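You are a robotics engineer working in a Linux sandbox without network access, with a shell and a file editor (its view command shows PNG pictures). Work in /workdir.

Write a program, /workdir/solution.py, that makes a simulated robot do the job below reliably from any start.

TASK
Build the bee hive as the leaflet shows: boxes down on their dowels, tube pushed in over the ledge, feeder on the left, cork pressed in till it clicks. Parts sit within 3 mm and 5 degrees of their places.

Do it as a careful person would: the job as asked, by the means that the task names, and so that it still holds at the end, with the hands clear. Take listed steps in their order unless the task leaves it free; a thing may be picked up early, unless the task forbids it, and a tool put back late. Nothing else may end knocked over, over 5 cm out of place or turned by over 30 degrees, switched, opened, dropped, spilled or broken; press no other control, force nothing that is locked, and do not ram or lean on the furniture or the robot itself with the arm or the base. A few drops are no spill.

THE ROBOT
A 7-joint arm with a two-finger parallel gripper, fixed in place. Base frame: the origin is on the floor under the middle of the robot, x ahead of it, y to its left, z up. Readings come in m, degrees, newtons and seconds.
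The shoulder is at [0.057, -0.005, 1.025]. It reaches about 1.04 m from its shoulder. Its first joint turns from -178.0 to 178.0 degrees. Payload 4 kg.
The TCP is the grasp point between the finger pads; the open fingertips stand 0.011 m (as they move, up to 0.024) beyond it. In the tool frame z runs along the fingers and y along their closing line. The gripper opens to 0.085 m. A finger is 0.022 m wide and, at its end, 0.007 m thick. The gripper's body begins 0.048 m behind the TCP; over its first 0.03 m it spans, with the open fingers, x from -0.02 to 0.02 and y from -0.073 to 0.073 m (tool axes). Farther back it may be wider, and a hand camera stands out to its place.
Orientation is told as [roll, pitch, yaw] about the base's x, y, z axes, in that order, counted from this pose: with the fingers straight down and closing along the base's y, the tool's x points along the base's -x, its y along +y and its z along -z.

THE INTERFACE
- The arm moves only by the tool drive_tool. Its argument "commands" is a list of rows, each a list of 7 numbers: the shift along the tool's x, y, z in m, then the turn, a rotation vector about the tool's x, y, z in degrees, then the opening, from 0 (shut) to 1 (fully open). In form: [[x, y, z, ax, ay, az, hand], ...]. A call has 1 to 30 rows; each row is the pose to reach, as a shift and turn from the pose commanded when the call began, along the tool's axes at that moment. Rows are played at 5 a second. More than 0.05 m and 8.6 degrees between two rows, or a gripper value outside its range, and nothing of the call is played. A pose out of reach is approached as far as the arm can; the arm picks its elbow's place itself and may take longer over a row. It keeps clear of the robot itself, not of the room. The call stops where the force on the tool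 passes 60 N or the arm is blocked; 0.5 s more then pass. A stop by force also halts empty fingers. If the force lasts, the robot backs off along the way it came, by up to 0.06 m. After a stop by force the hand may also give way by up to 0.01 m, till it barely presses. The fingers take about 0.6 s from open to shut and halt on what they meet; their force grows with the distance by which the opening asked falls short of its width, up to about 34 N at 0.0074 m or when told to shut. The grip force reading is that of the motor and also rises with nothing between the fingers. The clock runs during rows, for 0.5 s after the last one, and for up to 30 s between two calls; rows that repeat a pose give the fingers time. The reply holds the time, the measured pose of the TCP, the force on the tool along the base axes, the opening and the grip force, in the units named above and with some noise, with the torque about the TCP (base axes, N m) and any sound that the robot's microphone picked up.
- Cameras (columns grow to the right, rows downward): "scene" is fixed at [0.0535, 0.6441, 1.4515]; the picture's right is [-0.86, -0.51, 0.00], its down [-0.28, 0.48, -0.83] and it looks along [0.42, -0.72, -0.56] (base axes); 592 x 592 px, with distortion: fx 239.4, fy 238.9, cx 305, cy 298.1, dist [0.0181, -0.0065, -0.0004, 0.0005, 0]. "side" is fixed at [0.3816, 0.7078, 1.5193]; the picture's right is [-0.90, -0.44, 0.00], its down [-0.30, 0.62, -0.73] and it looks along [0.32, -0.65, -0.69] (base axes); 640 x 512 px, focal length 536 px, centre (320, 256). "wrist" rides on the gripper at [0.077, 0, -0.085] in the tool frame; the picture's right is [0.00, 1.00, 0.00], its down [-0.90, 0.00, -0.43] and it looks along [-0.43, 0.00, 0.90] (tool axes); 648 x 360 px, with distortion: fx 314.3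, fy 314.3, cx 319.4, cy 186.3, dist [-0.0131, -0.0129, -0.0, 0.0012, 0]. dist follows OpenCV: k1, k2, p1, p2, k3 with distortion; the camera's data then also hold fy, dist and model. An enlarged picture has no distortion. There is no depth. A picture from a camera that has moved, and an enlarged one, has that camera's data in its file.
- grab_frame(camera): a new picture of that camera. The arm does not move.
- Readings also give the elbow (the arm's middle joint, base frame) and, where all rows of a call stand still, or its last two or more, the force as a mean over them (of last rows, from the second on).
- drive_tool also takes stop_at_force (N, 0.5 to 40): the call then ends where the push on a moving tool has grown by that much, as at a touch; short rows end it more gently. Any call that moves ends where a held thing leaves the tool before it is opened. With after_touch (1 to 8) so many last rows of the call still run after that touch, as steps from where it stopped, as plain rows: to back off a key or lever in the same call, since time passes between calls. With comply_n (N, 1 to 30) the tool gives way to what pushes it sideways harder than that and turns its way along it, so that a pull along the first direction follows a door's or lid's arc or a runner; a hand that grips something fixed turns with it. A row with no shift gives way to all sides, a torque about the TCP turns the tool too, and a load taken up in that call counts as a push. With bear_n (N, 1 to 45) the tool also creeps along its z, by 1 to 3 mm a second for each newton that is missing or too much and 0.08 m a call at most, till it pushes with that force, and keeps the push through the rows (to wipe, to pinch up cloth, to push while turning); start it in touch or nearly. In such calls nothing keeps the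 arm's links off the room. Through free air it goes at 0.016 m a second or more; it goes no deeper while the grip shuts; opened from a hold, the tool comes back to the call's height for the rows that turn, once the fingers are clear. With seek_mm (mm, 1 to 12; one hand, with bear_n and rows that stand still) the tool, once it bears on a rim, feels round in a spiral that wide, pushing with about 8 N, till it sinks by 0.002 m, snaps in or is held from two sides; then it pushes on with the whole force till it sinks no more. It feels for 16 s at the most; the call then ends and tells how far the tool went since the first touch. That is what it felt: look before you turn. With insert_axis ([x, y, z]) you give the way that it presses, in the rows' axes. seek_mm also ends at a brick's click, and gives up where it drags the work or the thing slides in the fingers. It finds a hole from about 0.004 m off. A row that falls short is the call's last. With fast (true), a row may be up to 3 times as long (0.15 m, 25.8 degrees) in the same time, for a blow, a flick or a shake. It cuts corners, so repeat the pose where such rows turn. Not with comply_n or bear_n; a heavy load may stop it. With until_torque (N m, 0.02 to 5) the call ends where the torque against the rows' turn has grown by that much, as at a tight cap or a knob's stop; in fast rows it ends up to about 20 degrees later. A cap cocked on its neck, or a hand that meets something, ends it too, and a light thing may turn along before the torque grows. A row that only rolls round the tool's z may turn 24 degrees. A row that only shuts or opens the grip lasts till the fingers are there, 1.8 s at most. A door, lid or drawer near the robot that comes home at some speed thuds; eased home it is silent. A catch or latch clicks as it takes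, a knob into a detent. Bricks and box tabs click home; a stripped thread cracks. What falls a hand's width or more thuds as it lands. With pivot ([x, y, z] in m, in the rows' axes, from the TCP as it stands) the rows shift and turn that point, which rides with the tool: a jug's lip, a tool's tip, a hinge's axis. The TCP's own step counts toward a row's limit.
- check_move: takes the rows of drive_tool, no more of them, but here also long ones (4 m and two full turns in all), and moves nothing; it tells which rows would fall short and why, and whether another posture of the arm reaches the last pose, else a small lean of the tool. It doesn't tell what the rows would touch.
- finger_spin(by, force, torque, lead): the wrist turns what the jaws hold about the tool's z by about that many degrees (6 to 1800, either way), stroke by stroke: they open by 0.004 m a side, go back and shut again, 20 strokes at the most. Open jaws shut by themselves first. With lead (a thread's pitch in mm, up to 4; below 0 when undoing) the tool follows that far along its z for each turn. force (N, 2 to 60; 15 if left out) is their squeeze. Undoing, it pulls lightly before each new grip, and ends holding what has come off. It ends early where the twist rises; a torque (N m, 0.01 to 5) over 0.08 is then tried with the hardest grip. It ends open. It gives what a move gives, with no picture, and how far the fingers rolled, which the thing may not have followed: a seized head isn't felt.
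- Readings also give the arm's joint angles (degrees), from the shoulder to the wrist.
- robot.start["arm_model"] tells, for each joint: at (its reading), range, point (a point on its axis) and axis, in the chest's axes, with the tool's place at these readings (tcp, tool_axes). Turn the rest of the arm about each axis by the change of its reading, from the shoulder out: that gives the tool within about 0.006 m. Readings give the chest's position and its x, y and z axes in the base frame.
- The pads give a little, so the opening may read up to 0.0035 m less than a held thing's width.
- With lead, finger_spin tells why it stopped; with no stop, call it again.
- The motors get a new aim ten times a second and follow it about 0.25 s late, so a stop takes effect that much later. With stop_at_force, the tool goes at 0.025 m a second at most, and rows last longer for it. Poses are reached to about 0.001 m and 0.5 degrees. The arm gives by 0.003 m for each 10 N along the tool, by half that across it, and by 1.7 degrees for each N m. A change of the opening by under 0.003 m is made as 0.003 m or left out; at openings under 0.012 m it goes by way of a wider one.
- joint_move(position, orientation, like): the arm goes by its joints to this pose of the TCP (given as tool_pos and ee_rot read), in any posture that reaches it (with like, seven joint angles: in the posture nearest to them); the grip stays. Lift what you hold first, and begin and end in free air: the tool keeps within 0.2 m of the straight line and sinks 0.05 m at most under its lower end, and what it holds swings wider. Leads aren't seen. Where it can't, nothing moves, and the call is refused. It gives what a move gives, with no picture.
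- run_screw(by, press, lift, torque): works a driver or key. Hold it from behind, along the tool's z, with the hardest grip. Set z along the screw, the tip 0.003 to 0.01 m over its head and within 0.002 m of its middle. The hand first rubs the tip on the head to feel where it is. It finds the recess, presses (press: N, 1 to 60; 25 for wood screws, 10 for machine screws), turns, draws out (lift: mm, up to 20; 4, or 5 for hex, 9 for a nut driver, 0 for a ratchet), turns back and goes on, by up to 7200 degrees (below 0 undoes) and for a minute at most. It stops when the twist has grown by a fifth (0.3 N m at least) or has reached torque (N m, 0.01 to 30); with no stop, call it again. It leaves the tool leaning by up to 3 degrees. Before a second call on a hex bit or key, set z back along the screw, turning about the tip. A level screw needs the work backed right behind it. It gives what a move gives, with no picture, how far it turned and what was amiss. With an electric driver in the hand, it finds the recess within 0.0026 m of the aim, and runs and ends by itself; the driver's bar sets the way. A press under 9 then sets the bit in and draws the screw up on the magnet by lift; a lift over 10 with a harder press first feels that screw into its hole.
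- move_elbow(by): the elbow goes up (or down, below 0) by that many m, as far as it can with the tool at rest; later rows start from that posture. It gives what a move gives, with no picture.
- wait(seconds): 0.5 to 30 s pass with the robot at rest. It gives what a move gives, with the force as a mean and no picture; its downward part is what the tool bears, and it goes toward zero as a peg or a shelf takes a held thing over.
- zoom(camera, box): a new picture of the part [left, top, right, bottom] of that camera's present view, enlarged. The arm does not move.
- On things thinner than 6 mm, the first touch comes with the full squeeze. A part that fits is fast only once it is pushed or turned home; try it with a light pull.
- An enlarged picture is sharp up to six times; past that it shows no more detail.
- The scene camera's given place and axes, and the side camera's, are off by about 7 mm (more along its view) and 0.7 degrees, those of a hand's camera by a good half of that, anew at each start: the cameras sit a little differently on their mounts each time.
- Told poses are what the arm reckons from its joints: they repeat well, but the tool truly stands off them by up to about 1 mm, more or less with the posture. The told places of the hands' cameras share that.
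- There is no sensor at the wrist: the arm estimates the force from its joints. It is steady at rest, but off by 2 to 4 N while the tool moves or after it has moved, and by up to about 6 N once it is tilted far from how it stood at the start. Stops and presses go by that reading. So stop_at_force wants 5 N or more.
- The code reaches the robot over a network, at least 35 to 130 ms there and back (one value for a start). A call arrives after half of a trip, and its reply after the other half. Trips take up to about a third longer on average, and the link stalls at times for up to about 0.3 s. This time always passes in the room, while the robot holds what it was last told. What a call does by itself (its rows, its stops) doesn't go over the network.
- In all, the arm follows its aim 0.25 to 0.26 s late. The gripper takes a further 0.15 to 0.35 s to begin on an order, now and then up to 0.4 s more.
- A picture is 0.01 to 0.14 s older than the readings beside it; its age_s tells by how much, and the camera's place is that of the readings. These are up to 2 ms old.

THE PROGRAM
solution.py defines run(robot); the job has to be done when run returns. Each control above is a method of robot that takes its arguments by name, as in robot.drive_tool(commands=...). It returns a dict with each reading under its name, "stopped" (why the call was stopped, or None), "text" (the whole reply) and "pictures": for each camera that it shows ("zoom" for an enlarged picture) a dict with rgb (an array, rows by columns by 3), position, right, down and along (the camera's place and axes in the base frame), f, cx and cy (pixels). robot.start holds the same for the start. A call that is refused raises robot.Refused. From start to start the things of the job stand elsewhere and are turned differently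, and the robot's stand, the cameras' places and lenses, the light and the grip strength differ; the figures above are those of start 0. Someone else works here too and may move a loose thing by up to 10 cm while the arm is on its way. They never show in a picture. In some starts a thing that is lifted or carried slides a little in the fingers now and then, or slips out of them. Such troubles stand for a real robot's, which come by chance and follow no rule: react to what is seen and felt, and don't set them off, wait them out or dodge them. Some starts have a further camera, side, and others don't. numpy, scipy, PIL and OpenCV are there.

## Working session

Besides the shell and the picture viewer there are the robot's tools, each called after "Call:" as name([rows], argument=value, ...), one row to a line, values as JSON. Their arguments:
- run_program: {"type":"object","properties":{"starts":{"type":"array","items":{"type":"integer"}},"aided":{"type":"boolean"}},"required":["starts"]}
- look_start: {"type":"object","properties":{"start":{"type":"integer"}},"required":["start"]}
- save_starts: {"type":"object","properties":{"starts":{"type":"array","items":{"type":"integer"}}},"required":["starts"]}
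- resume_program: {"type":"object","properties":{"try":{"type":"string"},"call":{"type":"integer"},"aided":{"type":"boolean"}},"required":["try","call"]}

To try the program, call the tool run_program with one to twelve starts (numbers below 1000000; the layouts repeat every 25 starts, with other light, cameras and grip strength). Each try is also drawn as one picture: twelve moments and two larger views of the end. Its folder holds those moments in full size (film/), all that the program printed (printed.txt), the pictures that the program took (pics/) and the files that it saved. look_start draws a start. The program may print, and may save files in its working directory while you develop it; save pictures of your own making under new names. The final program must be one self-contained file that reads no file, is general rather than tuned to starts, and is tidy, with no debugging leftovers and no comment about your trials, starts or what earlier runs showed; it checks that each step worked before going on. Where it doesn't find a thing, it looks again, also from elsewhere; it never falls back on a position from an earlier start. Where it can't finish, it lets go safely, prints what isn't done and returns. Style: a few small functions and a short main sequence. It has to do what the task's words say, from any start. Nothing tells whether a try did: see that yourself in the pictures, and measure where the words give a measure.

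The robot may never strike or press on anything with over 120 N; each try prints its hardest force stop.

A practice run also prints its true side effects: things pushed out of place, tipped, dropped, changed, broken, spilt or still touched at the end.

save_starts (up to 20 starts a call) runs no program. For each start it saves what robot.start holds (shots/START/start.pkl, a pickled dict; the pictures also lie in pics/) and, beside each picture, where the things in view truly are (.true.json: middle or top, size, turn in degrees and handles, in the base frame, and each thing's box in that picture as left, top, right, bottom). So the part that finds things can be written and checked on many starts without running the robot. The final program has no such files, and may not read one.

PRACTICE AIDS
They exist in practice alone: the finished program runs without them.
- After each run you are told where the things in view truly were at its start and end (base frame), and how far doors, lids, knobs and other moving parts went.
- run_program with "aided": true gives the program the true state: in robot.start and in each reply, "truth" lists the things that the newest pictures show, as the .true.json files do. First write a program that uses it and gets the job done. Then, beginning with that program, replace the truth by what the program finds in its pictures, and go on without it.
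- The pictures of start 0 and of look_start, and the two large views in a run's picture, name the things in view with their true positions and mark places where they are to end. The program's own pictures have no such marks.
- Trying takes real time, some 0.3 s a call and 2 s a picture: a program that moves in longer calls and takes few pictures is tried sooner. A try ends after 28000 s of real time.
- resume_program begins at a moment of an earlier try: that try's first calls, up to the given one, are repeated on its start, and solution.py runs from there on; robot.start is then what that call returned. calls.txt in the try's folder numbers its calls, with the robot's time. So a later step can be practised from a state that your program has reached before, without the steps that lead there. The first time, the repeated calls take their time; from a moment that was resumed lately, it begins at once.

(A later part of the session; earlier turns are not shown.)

Call:
run_program(starts=[168,169,170,171,172,173,174,175,176,177,178,179], aided=true)

```text
start 168: the program ran to its end; ended at 941 s after 420 calls; force stops 0; side effects: none; picture: runs/049_start168/film.png
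truly, at the start (base frame, m): blue nest box middle [0.524, 0.271, 0.77], turned -94.0 degrees; green brood box middle [0.716, 0.289, 0.77], turned -101.0 degrees; yellow honey box middle [0.572, -0.111, 0.763], turned -80.0 degrees; yellow honey box middle [0.856, -0.045, 0.763], turned -61.0 degrees; red hive lid middle [0.6, -0.313, 0.759], turned 77.0 degrees; syrup feeder middle [0.763, 0.44, 0.77], turned 44.0 degrees; bamboo entrance tube middle [0.517, 0.479, 0.75], turned -73.0 degrees; cork middle [0.604, 0.393, 0.755], turned -99.0 degrees
truly, at the end (base frame, m): blue nest box middle [0.62, 0.09, 0.8], turned -90.0 degrees; green brood box middle [0.62, 0.09, 0.85], turned -90.0 degrees; yellow honey box middle [0.62, 0.09, 0.928], turned -90.0 degrees; yellow honey box middle [0.62, 0.09, 0.893], turned -90.0 degrees; red hive lid middle [0.62, 0.089, 0.959], turned -90.0 degrees; syrup feeder middle [0.621, 0.125, 0.974], turned -141.0 degrees; bamboo entrance tube middle [0.549, 0.09, 0.795], turned -73.0 degrees; cork middle [0.62, 0.053, 0.963], turned -72.0 degrees
nest box: it has been moved
DROP entrance tube at [-36. 157. -34.] w 0.0 -> [(array([-103.,  144.,  -21.]), 75)]
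entrance tube: dropped on purpose
lid: the arm stopped short (stopped in row 7: the held thing left the tool; the commanded pose is now the measured one)
DROP feeder at [ 0. 33. 36.] w 0.0 -> [(array([ -9., 152., -14.]), 92)]
feeder: dropped on purpose
feeder: the arm stopped short (stopped in row 4: the held thing left the tool; the commanded pose is now the measured one)
The hive is built.
built 8 calls 420 time 941.3 cpu 344

start 169: the program ran to its end; ended at 953 s after 386 calls; force stops 0; side effects: none; picture: runs/049_start169/film.png
truly, at the start (base frame, m): blue nest box middle [0.601, 0.255, 0.77], turned 93.0 degrees; green brood box middle [0.799, 0.224, 0.77], turned 114.0 degrees; yellow honey box middle [0.591, -0.174, 0.763], turned -98.0 degrees; yellow honey box middle [0.796, -0.184, 0.763], turned -73.0 degrees; red hive lid middle [0.659, -0.396, 0.759], turned 11.0 degrees; syrup feeder middle [0.78, 0.468, 0.77], turned 167.0 degrees; bamboo entrance tube middle [0.535, 0.404, 0.75], turned -80.0 degrees; cork middle [0.601, 0.416, 0.755], turned -155.0 degrees
truly, at the end (base frame, m): blue nest box middle [0.67, 0.039, 0.8], turned -90.0 degrees; green brood box middle [0.67, 0.039, 0.85], turned -90.0 degrees; yellow honey box middle [0.67, 0.04, 0.928], turned -90.0 degrees; yellow honey box middle [0.67, 0.04, 0.893], turned -90.0 degrees; red hive lid middle [0.669, 0.039, 0.959], turned -90.0 degrees; syrup feeder middle [0.67, 0.075, 0.974], turned -163.0 degrees; bamboo entrance tube middle [0.6, 0.039, 0.795], turned 39.0 degrees; cork middle [0.669, 0.003, 0.963], turned 129.0 degrees
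DROP entrance tube at [-43.  76. -23.] w 0.0 -> [(array([-112.,   60.,   -7.]), 91)]
entrance tube: dropped on purpose
DROP cork at [ 0.  0. 53.] w 0.0 -> [(array([  1., -53., 205.]), 180)]
cork: dropped on purpose
The hive is built.
built 8 calls 386 time 953.2 cpu 427

start 170: the program ran to its end; ended at 872 s after 390 calls; force stops 0; side effects: none; picture: runs/049_start170/film.png
truly, at the start (base frame, m): blue nest box middle [0.601, 0.293, 0.77], turned -89.0 degrees; green brood box middle [0.791, 0.291, 0.77], turned 168.0 degrees; yellow honey box middle [0.584, -0.122, 0.763], turned -101.0 degrees; yellow honey box middle [0.913, -0.057, 0.763], turned 66.0 degrees; red hive lid middle [0.607, -0.342, 0.759], turned -84.0 degrees; syrup feeder middle [0.629, 0.461, 0.757], turned 89.0 degrees; bamboo entrance tube middle [0.532, 0.458, 0.75], turned -109.0 degrees; cork middle [0.589, 0.405, 0.755], turned -14.0 degrees
truly, at the end (base frame, m): blue nest box middle [0.671, 0.09, 0.8], turned -90.0 degrees; green brood box middle [0.671, 0.089, 0.85], turned 90.0 degrees; yellow honey box middle [0.671, 0.09, 0.928], turned -90.0 degrees; yellow honey box middle [0.67, 0.089, 0.893], turned 90.0 degrees; red hive lid middle [0.67, 0.089, 0.959], turned -90.0 degrees; syrup feeder middle [0.671, 0.125, 0.974], turned -158.0 degrees; bamboo entrance tube middle [0.6, 0.09, 0.795], turned 85.0 degrees; cork middle [0.67, 0.053, 0.963], turned 32.0 degrees
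DROP entrance tube at [-42.  54.  -9.] w 0.0 -> [(array([-119.,   42.,   -9.]), 134)]
entrance tube: dropped on purpose
DROP cork at [ -65.  283. -177.] w 0.0 -> [(array([-57., 224., -20.]), 91)]
cork: dropped on purpose
The hive is built.
built 8 calls 390 time 871.9 cpu 360

start 171: the program ran to its end; ended at 876 s after 375 calls; force stops 0; side effects: none; picture: runs/049_start171/film.png
truly, at the start (base frame, m): blue nest box middle [0.474, 0.201, 0.77], turned -85.0 degrees; green brood box middle [0.715, 0.153, 0.77], turned 46.0 degrees; yellow honey box middle [0.509, -0.205, 0.763], turned -72.0 degrees; yellow honey box middle [0.789, -0.143, 0.763], turned -45.0 degrees; red hive lid middle [0.558, -0.416, 0.759], turned 88.0 degrees; syrup feeder middle [0.526, 0.32, 0.77], turned 105.0 degrees; bamboo entrance tube middle [0.428, 0.373, 0.75], turned -71.0 degrees; cork middle [0.613, 0.47, 0.755], turned 100.0 degrees
truly, at the end (base frame, m): blue nest box middle [0.57, -0.01, 0.8], turned -90.0 degrees; green brood box middle [0.571, -0.01, 0.85], turned -90.0 degrees; yellow honey box middle [0.57, -0.01, 0.928], turned -90.0 degrees; yellow honey box middle [0.57, -0.01, 0.893], turned -90.0 degrees; red hive lid middle [0.57, -0.009, 0.959], turned -90.0 degrees; syrup feeder middle [0.57, 0.026, 0.974], turned 1.0 degrees; bamboo entrance tube middle [0.499, -0.01, 0.795], turned 94.0 degrees; cork middle [0.57, -0.045, 0.963], turned -37.0 degrees
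entrance tube: it has been moved
entrance tube: it is not where it was
DROP entrance tube at [-38.  94. -24.] w 0.0 -> [(array([-102.,  204.,  -19.]), 124)]
entrance tube: dropped on purpose
DROP cork at [ 2. 36. 53.] w 0.0 -> [(array([  4.,  20., 205.]), 0)]
cork: dropped on purpose
The hive is built.
built 8 calls 375 time 876.0 cpu 332

start 172: the program ran to its end; ended at 3952 s after 846 calls; force stops 0; side effects: none; picture: runs/049_start172/film.png
truly, at the start (base frame, m): blue nest box middle [0.53, 0.318, 0.77], turned -92.0 degrees; green brood box middle [0.718, 0.32, 0.77], turned -93.0 degrees; yellow honey box middle [0.557, -0.057, 0.763], turned -97.0 degrees; yellow honey box middle [0.814, -0.047, 0.763], turned -134.0 degrees; red hive lid middle [0.682, -0.265, 0.759], turned -72.0 degrees; syrup feeder middle [0.761, 0.471, 0.77], turned 32.0 degrees; bamboo entrance tube middle [0.514, 0.43, 0.75], turned -90.0 degrees; cork middle [0.546, 0.511, 0.755], turned -41.0 degrees
truly, at the end (base frame, m): blue nest box middle [0.53, 0.318, 0.77], turned -92.0 degrees; green brood box middle [0.718, 0.32, 0.77], turned -93.0 degrees; yellow honey box middle [0.557, -0.057, 0.763], turned -97.0 degrees; yellow honey box middle [0.814, -0.047, 0.763], turned -134.0 degrees; red hive lid middle [0.682, -0.265, 0.759], turned -72.0 degrees; syrup feeder middle [0.761, 0.471, 0.77], turned 32.0 degrees; bamboo entrance tube middle [0.514, 0.43, 0.75], turned -90.0 degrees; cork middle [0.546, 0.511, 0.755], turned -41.0 degrees
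nest box: not found: lower honey box, upper honey box
nest box: not found: lower honey box, upper honey box
nest box: not found: upper honey box
nest box: not found: lower honey box, upper honey box
nest box: not found: upper honey box
nest box: not found: lower honey box, upper honey box
nest box: not found: upper honey box
nest box: not found: upper honey box
Not done: nest box, entrance tube, brood box, lower honey box, upper honey box, lid, cork, feeder, the cork's click
built 0 calls 846 time 3952.0 cpu 3509

start 173: the program ran to its end; ended at 805 s after 372 calls; force stops 0; side effects: none; picture: runs/049_start173/film.png
truly, at the start (base frame, m): blue nest box middle [0.547, 0.295, 0.77], turned -87.0 degrees; green brood box middle [0.739, 0.298, 0.77], turned 96.0 degrees; yellow honey box middle [0.577, -0.094, 0.763], turned 139.0 degrees; yellow honey box middle [0.869, -0.073, 0.763], turned 29.0 degrees; red hive lid middle [0.648, -0.322, 0.759], turned -27.0 degrees; syrup feeder middle [0.662, 0.54, 0.77], turned 76.0 degrees; bamboo entrance tube middle [0.565, 0.48, 0.75], turned -101.0 degrees; cork middle [0.568, 0.411, 0.755], turned 11.0 degrees
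truly, at the end (base frame, m): blue nest box middle [0.67, 0.09, 0.8], turned -90.0 degrees; green brood box middle [0.67, 0.09, 0.85], turned 90.0 degrees; yellow honey box middle [0.67, 0.09, 0.928], turned 90.0 degrees; yellow honey box middle [0.67, 0.09, 0.893], turned 90.0 degrees; red hive lid middle [0.67, 0.09, 0.959], turned -90.0 degrees; syrup feeder middle [0.67, 0.126, 0.974], turned 120.0 degrees; bamboo entrance tube middle [0.599, 0.091, 0.795], turned 87.0 degrees; cork middle [0.67, 0.054, 0.963], turned 13.0 degrees
entrance tube: it has been moved
entrance tube: it is not where it was
DROP entrance tube at [-38.  16.  -4.] w 0.0 -> [(array([-191.,   18.,  -20.]), 167)]
entrance tube: dropped on purpose
DROP cork at [ 0. -0. 53.] w 0.0 -> [(array([ -4., -28., 204.]), 0)]
cork: dropped on purpose
The hive is built.
built 8 calls 372 time 805.2 cpu 271

start 174: the program ran to its end; ended at 942 s after 417 calls; force stops 0; side effects: none; picture: runs/049_start174/film.png
truly, at the start (base frame, m): blue nest box middle [0.632, 0.199, 0.77], turned -8.0 degrees; green brood box middle [0.802, 0.192, 0.77], turned -179.0 degrees; yellow honey box middle [0.627, -0.205, 0.763], turned -104.0 degrees; yellow honey box middle [0.89, -0.127, 0.763], turned -80.0 degrees; red hive lid middle [0.626, -0.429, 0.759], turned -53.0 degrees; syrup feeder middle [0.809, 0.352, 0.77], turned 151.0 degrees; bamboo entrance tube middle [0.546, 0.325, 0.75], turned -92.0 degrees; cork middle [0.612, 0.341, 0.755], turned 45.0 degrees; feeder block middle [0.72, 0.33, 0.751], turned -90.0 degrees
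truly, at the end (base frame, m): blue nest box middle [0.67, -0.01, 0.8], turned -90.0 degrees; green brood box middle [0.67, -0.01, 0.85], turned 90.0 degrees; yellow honey box middle [0.67, -0.011, 0.928], turned -90.0 degrees; yellow honey box middle [0.67, -0.011, 0.893], turned -90.0 degrees; red hive lid middle [0.671, -0.011, 0.959], turned -90.0 degrees; syrup feeder middle [0.67, 0.025, 0.974], turned 81.0 degrees; bamboo entrance tube middle [0.599, -0.011, 0.795], turned -85.0 degrees; cork middle [0.671, -0.047, 0.963], turned -52.0 degrees
DROP entrance tube at [-42.  78. -24.] w 20.8 -> [(array([-110.,   54.,    9.]), 16)]
entrance tube: dropped on purpose
lid: the arm stopped short (stopped in row 7: the held thing left the tool; the commanded pose is now the measured one)
lid: the arm stopped short (stopped in row 4: the held thing left the tool; the commanded pose is now the measured one)
lid: it has been moved
lid: it is not where it was
DROP feeder at [ -1. 241.  36.] w 0.0 -> [(array([-55., 282., -14.]), 92)]
feeder: dropped on purpose
The hive is built.
built 8 calls 417 time 941.5 cpu 382

start 175: the program ran to its end; ended at 2169 s after 666 calls; force stops 0; side effects: hive tube on the floor; picture: runs/049_start175/film.png
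truly, at the start (base frame, m): blue nest box middle [0.596, 0.2, 0.77], turned 6.0 degrees; green brood box middle [0.793, 0.2, 0.77], turned 106.0 degrees; yellow honey box middle [0.616, -0.23, 0.763], turned 23.0 degrees; yellow honey box middle [0.908, -0.071, 0.763], turned -13.0 degrees; red hive lid middle [0.601, -0.442, 0.759], turned -73.0 degrees; syrup feeder middle [0.754, 0.426, 0.77], turned -166.0 degrees; bamboo entrance tube middle [0.535, 0.337, 0.75], turned -60.0 degrees; cork middle [0.617, 0.361, 0.755], turned -57.0 degrees
truly, at the end (base frame, m): blue nest box middle [0.671, -0.01, 0.8], turned -90.0 degrees; green brood box middle [0.793, 0.2, 0.77], turned 106.0 degrees; yellow honey box middle [0.616, -0.23, 0.763], turned 23.0 degrees; yellow honey box middle [0.908, -0.071, 0.763], turned -13.0 degrees; red hive lid middle [0.601, -0.442, 0.759], turned -73.0 degrees; syrup feeder middle [0.754, 0.426, 0.77], turned -166.0 degrees; bamboo entrance tube middle [0.262, 0.003, 0.011], turned 89.0 degrees; cork middle [0.617, 0.361, 0.755], turned -57.0 degrees
DROP entrance tube at [-46. 108. -26.] w 0.0 -> [(array([-117.,  119.,  -19.]), 7)]
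entrance tube: dropped on purpose
entrance tube: it is not where it was
entrance tube: not found: entrance tube
entrance tube: not found: entrance tube
entrance tube: not found: entrance tube
entrance tube: not found: entrance tube
entrance tube: not found: entrance tube
entrance tube: not found: entrance tube
entrance tube: not found: entrance tube
Not done: entrance tube, brood box, lower honey box, upper honey box, lid, cork, feeder, the cork's click
built 1 calls 666 time 2169.4 cpu 1556

start 176: the program ran to its end; ended at 924 s after 407 calls; force stops 0; side effects: none; picture: runs/049_start176/film.png
truly, at the start (base frame, m): blue nest box middle [0.628, 0.206, 0.77], turned 92.0 degrees; green brood box middle [0.861, 0.221, 0.77], turned -136.0 degrees; yellow honey box middle [0.631, -0.13, 0.763], turned 2.0 degrees; yellow honey box middle [0.876, -0.119, 0.763], turned -12.0 degrees; red hive lid middle [0.649, -0.344, 0.759], turned 175.0 degrees; syrup feeder middle [0.607, 0.47, 0.77], turned 48.0 degrees; bamboo entrance tube middle [0.633, 0.396, 0.75], turned -71.0 degrees; cork middle [0.701, 0.343, 0.755], turned -133.0 degrees
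truly, at the end (base frame, m): blue nest box middle [0.72, 0.04, 0.8], turned -90.0 degrees; green brood box middle [0.72, 0.04, 0.85], turned -90.0 degrees; yellow honey box middle [0.72, 0.04, 0.928], turned -90.0 degrees; yellow honey box middle [0.72, 0.04, 0.893], turned -90.0 degrees; red hive lid middle [0.72, 0.04, 0.959], turned -90.0 degrees; syrup feeder middle [0.72, 0.076, 0.974], turned 33.0 degrees; bamboo entrance tube middle [0.65, 0.04, 0.795], turned 91.0 degrees; cork middle [0.72, 0.004, 0.963], turned -79.0 degrees
entrance tube: it has been moved
entrance tube: it is not where it was
DROP entrance tube at [-38. 118. -32.] w 0.0 -> [(array([-106.,   96.,  -19.]), 179)]
entrance tube: dropped on purpose
entrance tube: it has been moved
DROP cork at [-15. 241.  53.] w 0.0 -> [(array([-10., 179., -15.]), 0)]
cork: dropped on purpose
feeder: the arm stopped short (stopped in row 8: the held thing left the tool; the commanded pose is now the measured one)
The hive is built.
built 8 calls 407 time 923.6 cpu 323

start 177: the program ran to its end; ended at 414 s after 107 calls; force stops 0; side effects: none; picture: runs/049_start177/film.png
truly, at the start (base frame, m): blue nest box middle [0.522, 0.223, 0.77], turned -92.0 degrees; green brood box middle [0.709, 0.208, 0.77], turned -86.0 degrees; yellow honey box middle [0.534, -0.199, 0.763], turned -83.0 degrees; yellow honey box middle [0.804, -0.171, 0.763], turned -140.0 degrees; red hive lid middle [0.604, -0.384, 0.759], turned -178.0 degrees; syrup feeder middle [0.784, 0.342, 0.77], turned 57.0 degrees; bamboo entrance tube middle [0.564, 0.343, 0.75], turned -105.0 degrees; cork middle [0.646, 0.445, 0.755], turned -118.0 degrees
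truly, at the end (base frame, m): blue nest box middle [0.62, -0.01, 0.8], turned -90.0 degrees; green brood box middle [0.709, 0.208, 0.77], turned -86.0 degrees; yellow honey box middle [0.534, -0.199, 0.763], turned -83.0 degrees; yellow honey box middle [0.804, -0.171, 0.763], turned -140.0 degrees; red hive lid middle [0.604, -0.384, 0.759], turned -178.0 degrees; syrup feeder middle [0.784, 0.342, 0.77], turned 57.0 degrees; bamboo entrance tube middle [0.626, 0.303, 0.751], turned -163.0 degrees; cork middle [0.646, 0.445, 0.755], turned -118.0 degrees
entrance tube: it has been moved
entrance tube: it is not where it was
entrance tube: there is no way to take it
entrance tube: there is no way to take it
entrance tube: there is no way to take it
entrance tube: there is no way to take it
entrance tube: there is no way to take it
entrance tube: there is no way to take it
Not done: entrance tube, brood box, lower honey box, upper honey box, lid, cork, feeder, the cork's click
built 1 calls 107 time 414.1 cpu 274

start 178: the program ran to its end; ended at 779 s after 344 calls; force stops 0; side effects: none; picture: runs/049_start178/film.png
truly, at the start (base frame, m): blue nest box middle [0.565, 0.238, 0.77], turned 111.0 degrees; green brood box middle [0.794, 0.245, 0.77], turned 18.0 degrees; yellow honey box middle [0.573, -0.14, 0.763], turned -1.0 degrees; yellow honey box middle [0.81, -0.135, 0.763], turned 26.0 degrees; red hive lid middle [0.644, -0.42, 0.759], turned -59.0 degrees; syrup feeder middle [0.637, 0.448, 0.77], turned 56.0 degrees; bamboo entrance tube middle [0.541, 0.391, 0.75], turned -70.0 degrees; cork middle [0.613, 0.367, 0.755], turned -81.0 degrees; feeder block middle [0.72, 0.38, 0.751], turned -90.0 degrees
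truly, at the end (base frame, m): blue nest box middle [0.671, 0.04, 0.8], turned -90.0 degrees; green brood box middle [0.671, 0.04, 0.85], turned -90.0 degrees; yellow honey box middle [0.67, 0.04, 0.928], turned 90.0 degrees; yellow honey box middle [0.67, 0.04, 0.893], turned 90.0 degrees; red hive lid middle [0.67, 0.04, 0.959], turned -90.0 degrees; syrup feeder middle [0.67, 0.076, 0.974], turned 101.0 degrees; bamboo entrance tube middle [0.6, 0.04, 0.795], turned 89.0 degrees; cork middle [0.67, 0.004, 0.963], turned -175.0 degrees
DROP entrance tube at [-39.  16.  -4.] w 0.0 -> [(array([-144.,   12.,  -16.]), 147)]
entrance tube: dropped on purpose
DROP cork at [-16. 103.  53.] w 0.0 -> [(array([-20., 126., -20.]), 91)]
cork: dropped on purpose
The hive is built.
built 8 calls 344 time 778.8 cpu 288

start 179: the program ran to its end; ended at 901 s after 379 calls; force stops 0; side effects: none; picture: runs/049_start179/film.png
truly, at the start (base frame, m): blue nest box middle [0.578, 0.266, 0.77], turned 5.0 degrees; green brood box middle [0.765, 0.275, 0.77], turned -81.0 degrees; yellow honey box middle [0.612, -0.104, 0.763], turned -83.0 degrees; yellow honey box middle [0.845, -0.143, 0.763], turned -9.0 degrees; red hive lid middle [0.642, -0.32, 0.759], turned -159.0 degrees; syrup feeder middle [0.729, 0.533, 0.77], turned -104.0 degrees; bamboo entrance tube middle [0.556, 0.456, 0.75], turned -117.0 degrees; cork middle [0.557, 0.396, 0.755], turned 39.0 degrees
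truly, at the end (base frame, m): blue nest box middle [0.67, 0.09, 0.8], turned -90.0 degrees; green brood box middle [0.67, 0.09, 0.85], turned -90.0 degrees; yellow honey box middle [0.67, 0.089, 0.928], turned -90.0 degrees; yellow honey box middle [0.669, 0.089, 0.893], turned 90.0 degrees; red hive lid middle [0.669, 0.089, 0.959], turned -90.0 degrees; syrup feeder middle [0.669, 0.125, 0.974], turned -16.0 degrees; bamboo entrance tube middle [0.599, 0.09, 0.795], turned 92.0 degrees; cork middle [0.669, 0.053, 0.963], turned 85.0 degrees
DROP entrance tube at [-40. 127. -33.] w 0.0 -> [(array([-119.,   97.,  -20.]), 149)]
entrance tube: dropped on purpose
cork: the arm stopped short (stopped in row 8: the held thing left the tool; the commanded pose is now the measured one)
DROP feeder at [  1. 177.  36.] w 0.0 -> [(array([-42., 171., -14.]), 92)]
feeder: dropped on purpose
The hive is built.
built 8 calls 379 time 901.3 cpu 347
```

```bash
cd /workdir && cp tmp/final_v4.py solution.py
```

```text
(no output)
```

```bash
cd /workdir && cmp solution.py tmp/final_v4.py && echo same_v4; ls; ls tmp | head -100; cat build.sh; cat tmp/lg.sh; wc -l src/*
```

```text
same_v4
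build.sh
pics
runs
shots
solution.py
src
start0
tmp
X0.pkl
a.png
b.png
base.py
closeups.pkl
core.py
dbg.py
dims.py
drops.py
e1.py
e10.py
e2.py
e3.py
e4.py
e5.py
e6.py
e7.py
e8.py
e9.py
ed.py
exp.py
final_v3.py
final_v4.py
fit_blue0.png
fit_blue1.png
fit_blue2.png
fit_cork0.png
fit_cork1.png
fit_feeder0.png
fit_feeder1.png
fit_floor0.png
fit_floor1.png
fit_floor2.png
fit_floor3.png
fit_floor4.png
fit_green0.png
fit_green1.png
fit_lid0.png
fit_lid1.png
fit_lid2.png
fit_tube0.png
fit_tube1.png
fit_tube2.png
fit_yellow0.png
fit_yellow1.png
fit_yellow2.png
floors.pkl
grid.py
handshow.py
holdstats.py
holdtest.py
hole.py
leaf.py
lg.sh
mk_rec.py
mk_res.py
mk_state.py
mont.py
o_12_10.png
o_12_11.png
o_12_3.png
o_12_4.png
o_12_5.png
o_12_7.png
o_12_8.png
o_12_9.png
o_12_floor.png
o_2_10.png
o_2_11.png
o_2_12.png
o_2_3.png
o_2_4.png
o_2_5.png
o_2_7.png
o_2_8.png
o_2_9.png
o_2_floor.png
o_9_10.png
o_9_11.png
o_9_3.png
o_9_4.png
o_9_5.png
o_9_7.png
o_9_8.png
o_9_9.png
o_9_floor.png
off1.py
p1.txt
p2.txt
plansim.py
ps1.txt
ps2.txt
rect.py
replay.py
res.py
sab.py
sab2.py
sab3.py
sab3_full.py
sab4.py
#!/bin/bash
cd /workdir
{ cat src/a_shapes.py; for f in src/b_vision.py src/c_arm.py src/d_job.py; do echo; echo; cat $f; done; } > tmp/core.py
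if [ "$1" = final ]; then cp tmp/core.py solution.py; else { cat tmp/core.py; echo; echo; cat src/z_dev.py; [ -n "$1" ] && cat $1; } > solution.py; fi
python3 -c "import ast;ast.parse(open('solution.py').read())" && python3 -c "exec(open('solution.py').read())" && wc -l tmp/core.py
#!/bin/bash
# usage: lg.sh run [from] [to]
awk -v a=${2:-0} -v b=${3:-9999} '{n=substr($0,2,3)+0; if (n>=a && n<=b) print}' runs/$1/log.txt | sed -E 's/ +/ /g; s/\[ /[/g; s/ cpu [0-9.]+//; s/fits \[.* ([0-9.]+) ?\]$/q \1/' | cut -c1-${W:-210}
  315 src/a_shapes.py
  214 src/b_vision.py
  112 src/c_arm.py
  459 src/d_job.py
   79 src/z_dev.py
 1179 total
```

```bash
cd /workdir && cat src/a_shapes.py src/b_vision.py
```

```text
"""Builds the bee hive, guided by the hand camera and by touch.

Lengths are in mm and angles in degrees. A pose is a 4 x 4 matrix. Every part's z axis points
the way it comes off the hive; the hive's x axis points from its ledge to its back.
"""
from contextlib import suppress
from dataclasses import dataclass
from functools import lru_cache
from itertools import count, product, takewhile

import cv2
import numpy as np
from numpy.linalg import inv, norm
from scipy.optimize import least_squares
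from scipy.spatial.transform import Rotation


class Trouble(Exception):
    """A step has not worked; it may be tried again."""


# ---------------------------------------------------------------- poses

def pose(x=0, y=0, z=0, rx=0, ry=0, rz=0):
    T = np.eye(4)
    T[:3, :3], T[:3, 3] = cv2.Rodrigues(np.radians([rx, ry, rz]))[0], (x, y, z)
    return T


def numbers(T):
    return np.r_[T[:3, 3], Rotation.from_matrix(T[:3, :3]).as_rotvec(degrees=True)]


def carry(T, points):
    return np.asarray(points, float) @ T[:3, :3].T + T[:3, 3]


def unit(v):
    return v / (norm(v, axis=-1, keepdims=True) + 1e-12)


def angle(a, b):
    return np.degrees(np.arccos(np.clip(unit(a) @ unit(b), -1, 1)))


def heading(v):
    return np.degrees(np.arctan2(v[1], v[0]))


def grid(*axes):
    return np.stack(np.meshgrid(*axes), -1).reshape(-1, len(axes)).astype(float)


def around(reach, step):
    return np.arange(-(reach // step), reach // step + 1) * step


# ---------------------------------------------------------------- shapes

class Block:
    def __init__(self, x, y, z):
        self.low, self.high = np.array([x, y, z], float).T

    def holds(self, P, margin):
        return ((P > self.low - margin) & (P < self.high + margin)).all(-1)

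    def cloud(self, step):
        return grid(*[np.linspace(a, b, int((b - a) / step) + 2) for a, b in zip(self.low, self.high)])

    def edges(self):
        """Rows of a point on an edge and the edge's direction."""
        rows = []
        for axis, u, v in product(range(3), (0, 1), (0, 1)):
            n = int((self.high - self.low)[axis] / 5) + 1
            rows += [[*(self.low + np.roll([(i + 0.5) / n, u, v], axis) * (self.high - self.low)),
                      *np.eye(3)[axis]] for i in range(n)]
        return np.array(rows)


class Round:
    """A turned body, given by (height, radius) pairs along the z axis of a pose."""

    def __init__(self, profile, T=pose()):
        (self.z, self.r), self.T = np.array(profile, float).T, T

    def holds(self, P, margin):
        x, y, z = np.moveaxis(carry(inv(self.T), P), -1, 0)
        return ((z > self.z[0] - margin) & (z < self.z[-1] + margin)
                & (np.hypot(x, y) < np.interp(z, self.z, self.r) + margin))

    def placed(self, P, D):
        return np.c_[carry(self.T, P), D @ self.T[:3, :3].T]

    def circle(self, z, r):
        a = np.linspace(0, 2 * np.pi, int(8 + 2.5 * r), endpoint=False)
        return self.placed(np.c_[r * np.cos(a), r * np.sin(a), z + 0 * a], np.c_[-np.sin(a), np.cos(a), 0 * a])

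    def edges(self):
        return np.vstack([self.circle(z, r) for z, r in zip(self.z, self.r)])

    def cloud(self, _):
        return self.edges()[:, :3]

    def flanks(self, eye):
        """The lines along which the sight from the eye grazes it."""
        x, y, z = carry(inv(self.T), eye)
        rows = [np.zeros((0, 6))]
        for i, side in product(np.flatnonzero(np.diff(self.z) > 1.2), (-1, 1)):
            (z0, z1), (r0, r1) = self.z[i:i + 2], self.r[i:i + 2]
            a = np.arctan2(y, x) + side * np.arccos(np.clip(
                (r0 + (z - z0) * (r1 - r0) / (z1 - z0)) / (np.hypot(x, y) + 1e-9), -1, 1))
            start = np.array([r0 * np.cos(a), r0 * np.sin(a), z0])
            line = np.array([r1 * np.cos(a), r1 * np.sin(a), z1]) - start
            n = int((z1 - z0) / 2) + 1
            rows.append(self.placed(start + np.outer((np.arange(n) + 0.5) / n, line), np.tile(unit(line), (n, 1))))
        return np.vstack(rows)


RAY = np.cumsum(np.minimum(0.5 * 1.2 ** np.arange(55), 5))


class Shape:
    """Solids less hollows. A turned shape shows only its outline and the given rings."""

    def __init__(self, solids, hollows=(), rings=None):
        self.solids, self.hollows = list(solids), list(hollows)
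        self.all = np.vstack([body.edges() for body in self.solids + self.hollows])
        self.bounds = Block(*zip(self.all[:, :3].min(0), self.all[:, :3].max(0)))
        self.middle = (self.bounds.low + self.bounds.high) / 2
        self.points = self.all[:, :3]
        self.turned = rings is not None
        self.lines = (np.vstack([self.all[:0]] + [solids[0].circle(*ring) for ring in rings])
                      if self.turned else self.creases())

    def creases(self):
        P, D = self.all[:, None, :3], self.all[:, None, 3:]
        u = unit(np.cross(D, D + np.where(abs(D[..., 2:]) > 0.5, [1, 0, 0], [0, 0, 1])))
        a = (np.arange(8)[:, None] + 0.5) * np.pi / 4
        filled = self.holds(P + 0.2 * (u * np.cos(a) + np.cross(D, u) * np.sin(a))).sum(1)
        return self.all[np.isin(filled, (1, 2, 6, 7))]

    def holds(self, P, margin=0):
        inside = self.bounds.holds(P, margin + 0.5)
        Q = P[inside]
        solid = np.any([body.holds(Q, margin) for body in self.solids], 0)
        hollow = np.any([body.holds(Q - [0, 0, lift], 0.01 - margin)
                         for body in self.hollows for lift in {0, 2 * max(margin, 0)}], 0)
        inside[inside] = solid & ~hollow
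        return inside

    def hides(self, P, eye, ray=RAY, margin=-0.05):
        return self.holds(P[:, None] + unit(eye - P)[:, None] * ray[:, None], margin).any(1)

    def seen_from(self, eye):
        rows = np.vstack([body.flanks(eye) for body in self.solids if isinstance(body, Round)]
                         + [self.all if self.turned else self.all[:0]])
        P, ray = rows[:, :3], np.r_[-RAY[:10], 0, RAY[:10]]
        aside = 0.2 * unit(np.cross(rows[:, 3:], eye - P))
        outline = self.hides(P + aside, eye, ray, 0) != self.hides(P - aside, eye, ray, 0)
        rows = np.vstack([self.lines, rows[outline]])
        return rows[~self.hides(rows[:, :3], eye)]


# ---------------------------------------------------------------- the hand

DOWN = pose(ry=180)
CAMERA = pose(77, 0, -85) @ pose(ry=-25.5) @ pose(rz=90)
BODY = [Block((-20, 20), (-45, 45), (-78, -48)), Block((-45, 45), (-45, 45), (-310, -78)),
        Block((45, 100), (-28, 28), (-115, -62)), Block((45, 90), (-45, 45), (-200, -140))]


def tips(width):
    """How far the fingertips stand beyond the TCP at an opening."""
    return np.sqrt(57 ** 2 - (width / 2 - 5) ** 2) - 33


def fingers(width):
    """Pads and links; the knuckles stand out wide even when the pads are together."""
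    tip, pad, knuckle = tips(width), width / 2, 64 + width / 8
    links = ((11, pad + 7.5, (tip - 5, tip)), (11, pad + 14, (tip - 42, tip - 5)), (18, pad + 31, (-70, tip - 42)),
             (14, (pad + 31 + knuckle) / 2, (-70, -34)), (14, knuckle, (-96, -48)))
    return [Block((-half, half), sorted((side * pad, side * outer)), z)
            for side in (-1, 1) for half, outer, z in links]


@lru_cache
def hand_cloud(width):
    return np.vstack([block.cloud(16) for block in BODY] + [block.cloud(7) for block in fingers(width)])


class Grasp:
    """A way to hold a part: the tool's pose in the part, from the place of the fingertips."""

    def __init__(self, place, width, cost=0):
        self.tool, self.width, self.cost = place @ DOWN @ pose(z=-tips(width)), width, cost


def rail_grasps(places, width, lowest):
    """Across a wall or bar that runs along the x axis of each place, the tips down to a height."""
    return [Grasp(place @ pose(z=lowest + 11 * abs(np.sin(np.radians(lean)))) @ pose(rz=way)
                  @ pose(x=-12 * np.sin(np.radians(lean)), ry=lean), width)
            for place, way, lean in product(places, (0, 180), around(48, 8))]


def round_grasps(low, high, radius):
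    """Across a plug's head at every slant, or over its two ends; the better the pads cover it, the cheaper."""
    covers = {}
    heights, touch = np.arange(low - 6, high, 0.5), np.arange(low, high)
    for slant, spare in product(around(150, 15), (2.5, 5.5)):
        s, c = np.sin(np.radians(slant)), np.cos(np.radians(slant))
        x, dz = -np.sign(slant) * max(radius - spare - 11 * abs(c), 0), touch - heights[:, None]
        cover = np.clip(np.minimum(dz * c - x * s, 22 - 2 * abs(dz * s + x * c)), 0, 10).sum(1)
        lowest, highest = heights - 11 * abs(s), heights + 11 * abs(s)
        for free in (lowest >= low - 6, lowest >= low + 2.5, (lowest >= low - 6) & (highest <= high - 2.5)):
            covers[x, heights[np.argmax(cover * free)], slant] = np.max(cover * free)
    most = max(covers.values())
    return ([Grasp(pose(x, 0, z, ry=slant), 2 * radius, 60 * (1 - cover / most) ** 2)
             for (x, z, slant), cover in covers.items() if cover > 0.15 * most]
            + [Grasp(pose(z=high / 2, rx=90) @ pose(z=spare - radius), high, 8 + 2 * spare) for spare in (2.5, 5.5)])


# ---------------------------------------------------------------- the kit

@dataclass(eq=False)
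class Part:
    name: str
    colours: list                   # its paint, then other colours that it shows
    shape: Shape
    rests: tuple = (pose(),)        # the ways it can lie on a flat top
    grasps: list = ()
    period: int = 180               # the turn after which its shape repeats
    spins: tuple = (0,)             # the turns that make no difference to it
    marks: tuple = ()               # unpainted patches, which tell its front
    support: "Part" = None
    seat: np.ndarray = None         # its place in the support
    depth: float = 11               # how far it engages
    push: float = 8                 # N with which it is set in
    clicks: bool = False            # whether it has to be pressed till it clicks
    presses: int = 0                # how often it has been pressed
    T: np.ndarray = None            # where it is, if known
    loose: bool = True

    @property
    def centre(self):
        return carry(self.T, self.shape.middle)

    @property
    def core(self):
        """Points within its outline, and clear of the dowels that it may sit on."""
        return self.shape.middle + 0.78 * (self.shape.points - self.shape.middle)

    @property
    def span(self):
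        return norm(self.shape.bounds.high - self.shape.bounds.low)

    @property
    def small(self):
        return self.span < 150

    @property
    def goal(self):
        return self.support.T @ self.seat


def square(half, low, high):
    return Block((-half, half), (-half, half), (low, high))


def dowels(z):
    return [Round([(z - 1, 4), (z + 7.5, 4), (z + 11, 1.6)], pose(k, k)) for k in (-60, 60)]


def box(name, paint, height, hollows, marks=(), **more):
    walls = [pose(rz=a) @ pose(y=60) for a in (0, 90, 180, 270)]
    ends = [grid(k + around(1, 1), k + around(1, 1), [height + 11.2]) for k in (-60, 60)]
    return Part(name, [paint, "warm"], Shape([square(70, 0, height)] + dowels(height), hollows),
                grasps=rail_grasps(walls, 20, height - 25), marks=ends + list(marks),
                spins=(0,) if marks else (0, 180), **more)


def plug(name, profile, head, rings=(), **more):
    return Part(name, ["warm"], Shape([Round(profile)], rings=rings), (pose(), pose(ry=90), pose(ry=180)),
                round_grasps(*head), period=360, spins=range(0, 360, 15), **more)


def make_fittings():
    """The floor board, the feeder's block and the leaflet."""
    board = [square(70, -20, 0), Block((-125, 85), (-85, 85), (-30, -20)), Block((-108, -70), (-30, 30), (-20, -1))]
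    block = Shape([square(30, 0, 22)], [Round([(0, 11), (22, 11)])])
    return (Part("floor board", ["warm"], Shape(board + dowels(0)), period=360, loose=False),
            Part("feeder block", ["brown"], block, period=90),
            Part("leaflet", list(HUES), Shape([Block((-210, 210), (0, 297), (-2, 0))]), (pose(rx=60),), loose=False))


def make_parts(floor):
    """The parts in the leaflet's order."""
    lining = [carry(pose(rz=a), grid(around(30, 6), [49.7], [27, 32, 37])) for a in (0, 180, 270)]
    entrance = Round([(6, 8.7), (26, 8.7)], pose(-44, 0, 26, ry=-90))
    nest = box("nest box", "blue", 50, [square(50, 0, 50), entrance], lining, support=floor, seat=pose())
    tube = plug("entrance tube", [(0, 6.1), (3, 8), (26, 8), (26.01, 10.5), (52, 10.5)], (27, 52, 10.5),
                support=nest, seat=pose(z=-0.5) @ entrance.T, depth=26, push=14)
    brood = box("brood box", "green", 50, [square(50, 5, 50), square(30, 0, 5)], support=floor, seat=pose(z=50))
    tray = [square(50, 5, 35), square(12, 0, 5)]
    lower = box("lower honey box", "warm", 35, tray, support=floor, seat=pose(z=100))
    upper = box("upper honey box", "warm", 35, tray, support=floor, seat=pose(z=135))
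    ring = Round([(19, 23), (20.3, 23)], pose(y=36))
    holes = [Round([(0, 10.5), (20.3, 10.5)], pose(y=36)), Round([(0, 9.5), (20, 9.5)], pose(y=-36))]
    lid = Part("lid", ["red"], Shape([square(74, 0, 20), Block((-60, 60), (-8, 8), (20, 38)), ring], holes),
               grasps=rail_grasps([pose()], 16, 22.5), period=360, marks=[ring.circle(20.5, 17)[:, :3]],
               support=floor, seat=pose(z=170))
    cork = plug("cork", [(0, 7.5), (2.5, 9), (12, 9), (12.01, 12.5), (28.6, 12.5), (30, 11.3)], (12, 30, 12.5),
                support=lid, seat=pose(0, -36, 8), depth=12, clicks=True)
    jar = [(0, 7.5), (3, 10), (16, 10), (16.01, 18), (25.3, 18), (25.31, 16.8), (57, 16.8), (59.1, 16), (60, 14)]
    feeder = plug("feeder", jar, (33, 60, 17), [(25.4, 16.85)], support=lid, seat=pose(0, 36, 4), depth=16)
    return [nest, tube, brood, lower, upper, lid, cork, feeder]
# ---------------------------------------------------------------- seeing

HUES = {"warm": (42, 19, 0.17), "blue": (215, 22, 0.3), "green": (122, 38, 0.17),
        "red": (358, 14, 0.35), "brown": (17, 7, 0.35)}    # hue, its spread, least saturation
STILL = (20, 20, 0.4, 0.1, 0.1, 10)                        # how far a thing on the table may be off its guess
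LOOSE = (5, 5, 5, 5, 5, 5)
WIDE, NARROW = (4, 2.5, 1.5, 0.8, 0.5), (1.2, 0.8, 0.5)     # how far edges are sought, round by round


class Shot:
    """An undistorted picture with the camera's pose and the things that may be in the way."""

    def __init__(self, data, mount, grey, screens):
        u, _, v = np.linalg.svd(np.c_[data["right"], data["down"], data["along"]])
        told = pose(*np.multiply(data["position"], 1000))
        told[:3, :3] = u @ v
        self.T, self.f, self.c = told @ mount, data["f"], np.array([data["cx"], data["cy"]])
        self.eye, self.screens = self.T[:3, 3], screens
        self.rgb = cv2.GaussianBlur(np.float32(data["rgb"]), (0, 0), 0.7)
        self.hsv = cv2.cvtColor(self.rgb / np.float32(grey), cv2.COLOR_RGB2HSV)

    def pixels(self, P):
        Q = carry(inv(self.T), P)
        return self.c + self.f * Q[..., :2] / np.maximum(Q[..., 2:], 1)

    def scale(self, point):
        return self.f / norm(point - self.eye)

    def shows(self, P, apart_from=None):
        uv = self.pixels(P)
        free = ((uv > 3) & (uv < np.array(self.rgb.shape[1::-1]) - 4)).all(-1)
        for shape, T in self.screens:
            if shape is not apart_from:
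                free &= ~shape.hides(carry(inv(T), P), carry(inv(T), self.eye), margin=-0.8)
        return free

    def edges(self, shape, T):
        rows = shape.seen_from(carry(inv(T), self.eye))
        return rows[self.shows(carry(T, rows[:, :3]), shape)]

    def normals(self, rows, T):
        uv = self.pixels(carry(T, rows[:, :3]))
        return uv, unit(self.pixels(carry(T, rows[:, :3] + 0.1 * rows[:, 3:])) - uv)[:, ::-1] * [1, -1]

    def mask(self, colour):
        hue, spread, least = HUES[colour]
        return np.float32((hue_gap(self.hsv[..., 0], hue) < spread) & (self.hsv[..., 1] > least)
                          & (self.hsv[..., 2] > 0.2))


def sample(image, uv, how=cv2.INTER_LINEAR):
    flat = np.float32(uv).reshape(len(uv), -1, 2)
    return cv2.remap(image, flat, None, how).reshape(uv.shape[:-1] + image.shape[2:])


def hue_gap(a, b):
    return abs((a - b + 180) % 360 - 180)


def table_grey(rgb):
    """The commonest nearly neutral colour."""
    rgb = cv2.blur(np.float32(rgb), (5, 5)).reshape(-1, 3) + 1
    rgb = rgb[rgb[:, 1] > 60]
    tint, mode = np.log(rgb[:, ::2] / rgb[:, 1:2]), 0
    for reach in (0.35, 0.2, 0.12, 0.08):
        near = norm(tint - mode, axis=1) < reach
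        mode = np.median(tint[near], 0)
    return np.median(rgb[near], 0)


def match(shot, shape, T, span):
    """Pairs the shape's edges with the picture's, up to span mm away: points, pixels, normals, weights, gaps."""
    rows = shot.edges(shape, T)
    if len(rows) < 12:
        raise Trouble("it is out of sight")
    uv, n = shot.normals(rows, T)
    span = max(2.5, span * shot.scale(carry(T, shape.middle)))
    steps, along = around(span + 1, 0.5), n[:, None, None, ::-1] * [1, -1] * around(2, 1)[:, None]
    profile = sample(shot.rgb, uv[:, None, None] + n[:, None, None] * steps[:, None, None] + along,
                     cv2.INTER_CUBIC).mean(2)
    slope = norm(profile[:, 2:] - profile[:, :-2], axis=-1)
    a, b, c = slope[:, :-2], slope[:, 1:-1], slope[:, 2:]
    merit = (b >= a) * (b > c) * (b > 3) * np.sqrt(b) * np.exp(-(steps[2:-2] / span) ** 2)
    best = np.arange(len(rows)), merit.argmax(1)
    gap = steps[2:-2][best[1]] + np.clip(0.25 * (a - c)[best] / np.minimum((a - 2 * b + c)[best], -1e-6), -1, 1)
    return rows[:, :3], uv + n * gap[:, None], n, (merit[best] > 0) * np.minimum(b[best] / 15, 1), gap


def adjust(shots, shape, poses, sigma, spans, guesses):
    """The numbers v, of spread sigma, for which poses(v) puts the shape's edges on those of each shot."""
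    v = np.zeros(len(sigma))
    for span in spans:
        pairs = [match(shot, shape, T, span) for shot, T in zip(shots, guesses)]

        def misfit(v):
            out = [v / sigma]
            for shot, T, (P, uv, n, weight, _) in zip(shots, poses(v), pairs):
                soft = max(0.6, span * shot.scale(T[:3, 3]) / 4)
                gap = ((shot.pixels(carry(T, P)) - uv) * n).sum(1) / soft
                out.append(weight * np.sign(gap) * np.sqrt(np.log1p(gap ** 2)) * soft)
            return np.concatenate(out)
        v = v + least_squares(lambda d: misfit(v + d), 0 * v, max_nfev=8).x
        guesses = poses(v)
    return v


def refine(shot, shape, T, sigma, frame=None, spans=WIDE):
    """Improves a pose; sigma is counted in the frame. Gives the share of edges that agree, and the pose."""
    frame = pose(*carry(T, shape.middle)) if frame is None else frame
    rest = inv(frame) @ T
    try:
        v = adjust([shot], shape, lambda v: [frame @ pose(*v) @ rest], np.array(sigma), spans, [T])
        T = frame @ pose(*v) @ rest
        *_, weight, gap = match(shot, shape, T, 0.7)
    except Trouble:
        return 0, T
    return np.mean((weight > 0.25) & (abs(gap) < max(1.1, 0.3 * shot.scale(T[:3, 3])))), T


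def sweep(shot, shape, guesses, shifts, step):
    """Tries each guess at each shift; gives each one's best place, the likeliest first."""
    blur = max(1, 0.6 * step * shot.scale(carry(guesses[0], shape.middle)))
    gx, gy = (cv2.Sobel(shot.rgb, -1, *d) for d in ((1, 0), (0, 1)))
    lines = cv2.Canny(np.int16(gx), np.int16(gy), 16, 32, L2gradient=True) > 0
    ways = unit(np.dstack([(gx * gx - gy * gy).sum(2), 2 * (gx * gy).sum(2)])) * lines[..., None]
    ways = cv2.GaussianBlur(np.float32(ways), (0, 0), blur) * np.float32(blur * 2.5)
    found = []
    for T in guesses:
        rows = shot.edges(shape, T)
        if len(rows) >= 12:
            rows = rows[::len(rows) // 200 + 1]
            n = shot.normals(rows, T)[1]
            seen = sample(ways, shot.pixels(carry(T, rows[:, :3]) + shifts[:, None]))
            score = np.clip((seen * np.c_[n[:, 0] ** 2 - n[:, 1] ** 2, 2 * n.prod(1)]).sum(2), 0, 1).mean(1)
            found.append((score.max(), pose(*shifts[score.argmax()]) @ T))
    return [T for _, T in sorted(found, key=lambda pair: -pair[0])]


def resting(part, rest, x, y, table, yaw):
    T = pose(rz=yaw) @ rest @ pose(*-part.shape.middle)
    return pose(x, y, table - carry(T, part.shape.points)[:, 2].min()) @ T


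def best(fits):
    return max(fits, key=lambda fit: fit[0], default=(0, None))


def recognise(shot, part, place, level, rests, sigma=STILL):
    """The best fit of a part that lies near a place, in one of the given ways."""
    step, turn, fits = (1.5, 8, []) if part.small else (3, 5, [])
    shifts = grid(around(22 * step, step), around(22 * step, step), [0])
    for rest in rests:
        yaws = [0] if part.shape.turned and abs(rest[2, 2]) > 0.5 else np.arange(0, part.period, turn)
        guesses = sweep(shot, part.shape, [resting(part, rest, *place[:2], level, a) for a in yaws], shifts, step)
        fits += [refine(shot, part.shape, T, sigma) for T in guesses[:3]]
        fits += [(quality - 0.12, T) for quality, T in [refine(shot, part.shape, T, LOOSE) for T in guesses[:2]]]
    return best(fits)


def find_leaflet(shot, leaflet, table):
    """Its pose, if it stands at the back of the table."""
    guesses = [resting(leaflet, leaflet.rests[0], 1000, y, table, yaw - 90)
               for y, yaw in product(around(400, 200), around(30, 3))]
    guesses = sweep(shot, leaflet.shape, guesses, grid(around(180, 6), around(108, 6), [0]), 6)
    quality, T = best(refine(shot, leaflet.shape, T, STILL, spans=(12, 6, 3)) for T in guesses[:4])
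    return T if quality > 0.8 and len(shot.edges(leaflet.shape, T)) > 100 else None


def colours(shot, part, T, P):
    """Hue, saturation and brightness at those of a part's points that show."""
    P = carry(T, P[~part.shape.hides(P, carry(inv(T), shot.eye))])
    uv = shot.pixels(P[shot.shows(P, part.shape)])
    return sample(shot.hsv, uv, cv2.INTER_NEAREST).T if len(uv) > 3 else np.zeros((3, 0))


def painted(shot, part, T):
    """The share of a part at a pose that shows its paint."""
    P = carry(T, part.core)
    uv = shot.pixels(P[shot.shows(P, part.shape)])
    return sample(shot.mask(part.colours[0]), uv).mean() if len(uv) else 0


def facing(shot, part, T):
    """Of the quarter turns of a box or lid, the one whose marks lie on unpainted patches."""
    turns = [T @ pose(rz=a) for a in range(0, 360 // len(part.spins), 90)]
    rim = grid(around(45, 5), [63], [part.shape.solids[0].high[2] + 0.5])
    paint = np.median((np.hstack([colours(shot, part, turn, rim)[0] for turn in turns]) + 90) % 360) - 90

    def bare(hue, saturation, brightness):
        wood = np.clip(hue_gap(hue, paint) / 8, 0, 1) * (hue_gap(hue, 30) < 30) * (saturation > 0.2)
        return np.median(wood + (saturation <= 0.2) * (brightness > 0.8)) - 0.5 if len(hue) else 0
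    votes = [sum(bare(*colours(shot, part, turn, P)) for P in part.marks) for turn in turns]
    if np.diff(np.sort(votes))[-1] < 0.3:
        raise Trouble("its front can't be told")
    return turns[np.argmax(votes)]


def patches(shot, part, known, table):
    """Places with a patch of the part's colour and size that no known thing explains, the clearest first."""
    colour, explained = part.colours[0], np.zeros(shot.rgb.shape[:2], np.uint8)
    for other in sorted(known, key=lambda other: other.centre[2]):
        outline = cv2.convexHull(np.int32(shot.pixels(carry(other.T, other.shape.solids[0].cloud(8)))))
        cv2.fillConvexPoly(explained, outline, int(colour in other.colours))
    mask = shot.mask(colour) * (1 - cv2.dilate(explained, np.ones((5, 5), np.uint8)))
    cell, radius = 3, 15 if part.shape.turned else 30 if part.small else 80
    places = grid(np.arange(200, 1160, cell), np.arange(-850, 850, cell), [table + (20 if part.small else 30)])
    places = places.reshape(-1, 960 // cell, 3)
    plan = sample(mask, shot.pixels(places))
    disc = cv2.getStructuringElement(cv2.MORPH_ELLIPSE, (2 * (radius // cell) + 1,) * 2)
    share = cv2.GaussianBlur(cv2.filter2D(plan, -1, disc / disc.sum()), (0, 0), radius / cell / 3)
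    clearness = share - cv2.blur(plan, (3 * len(disc),) * 2)
    peaks = ((share > 0.2) & (clearness > 0.08) & (share == cv2.dilate(share, disc))
             & (norm(places[..., :2], axis=-1) < 1080))
    return list(places[peaks][np.argsort(-clearness[peaks])][:6])
```

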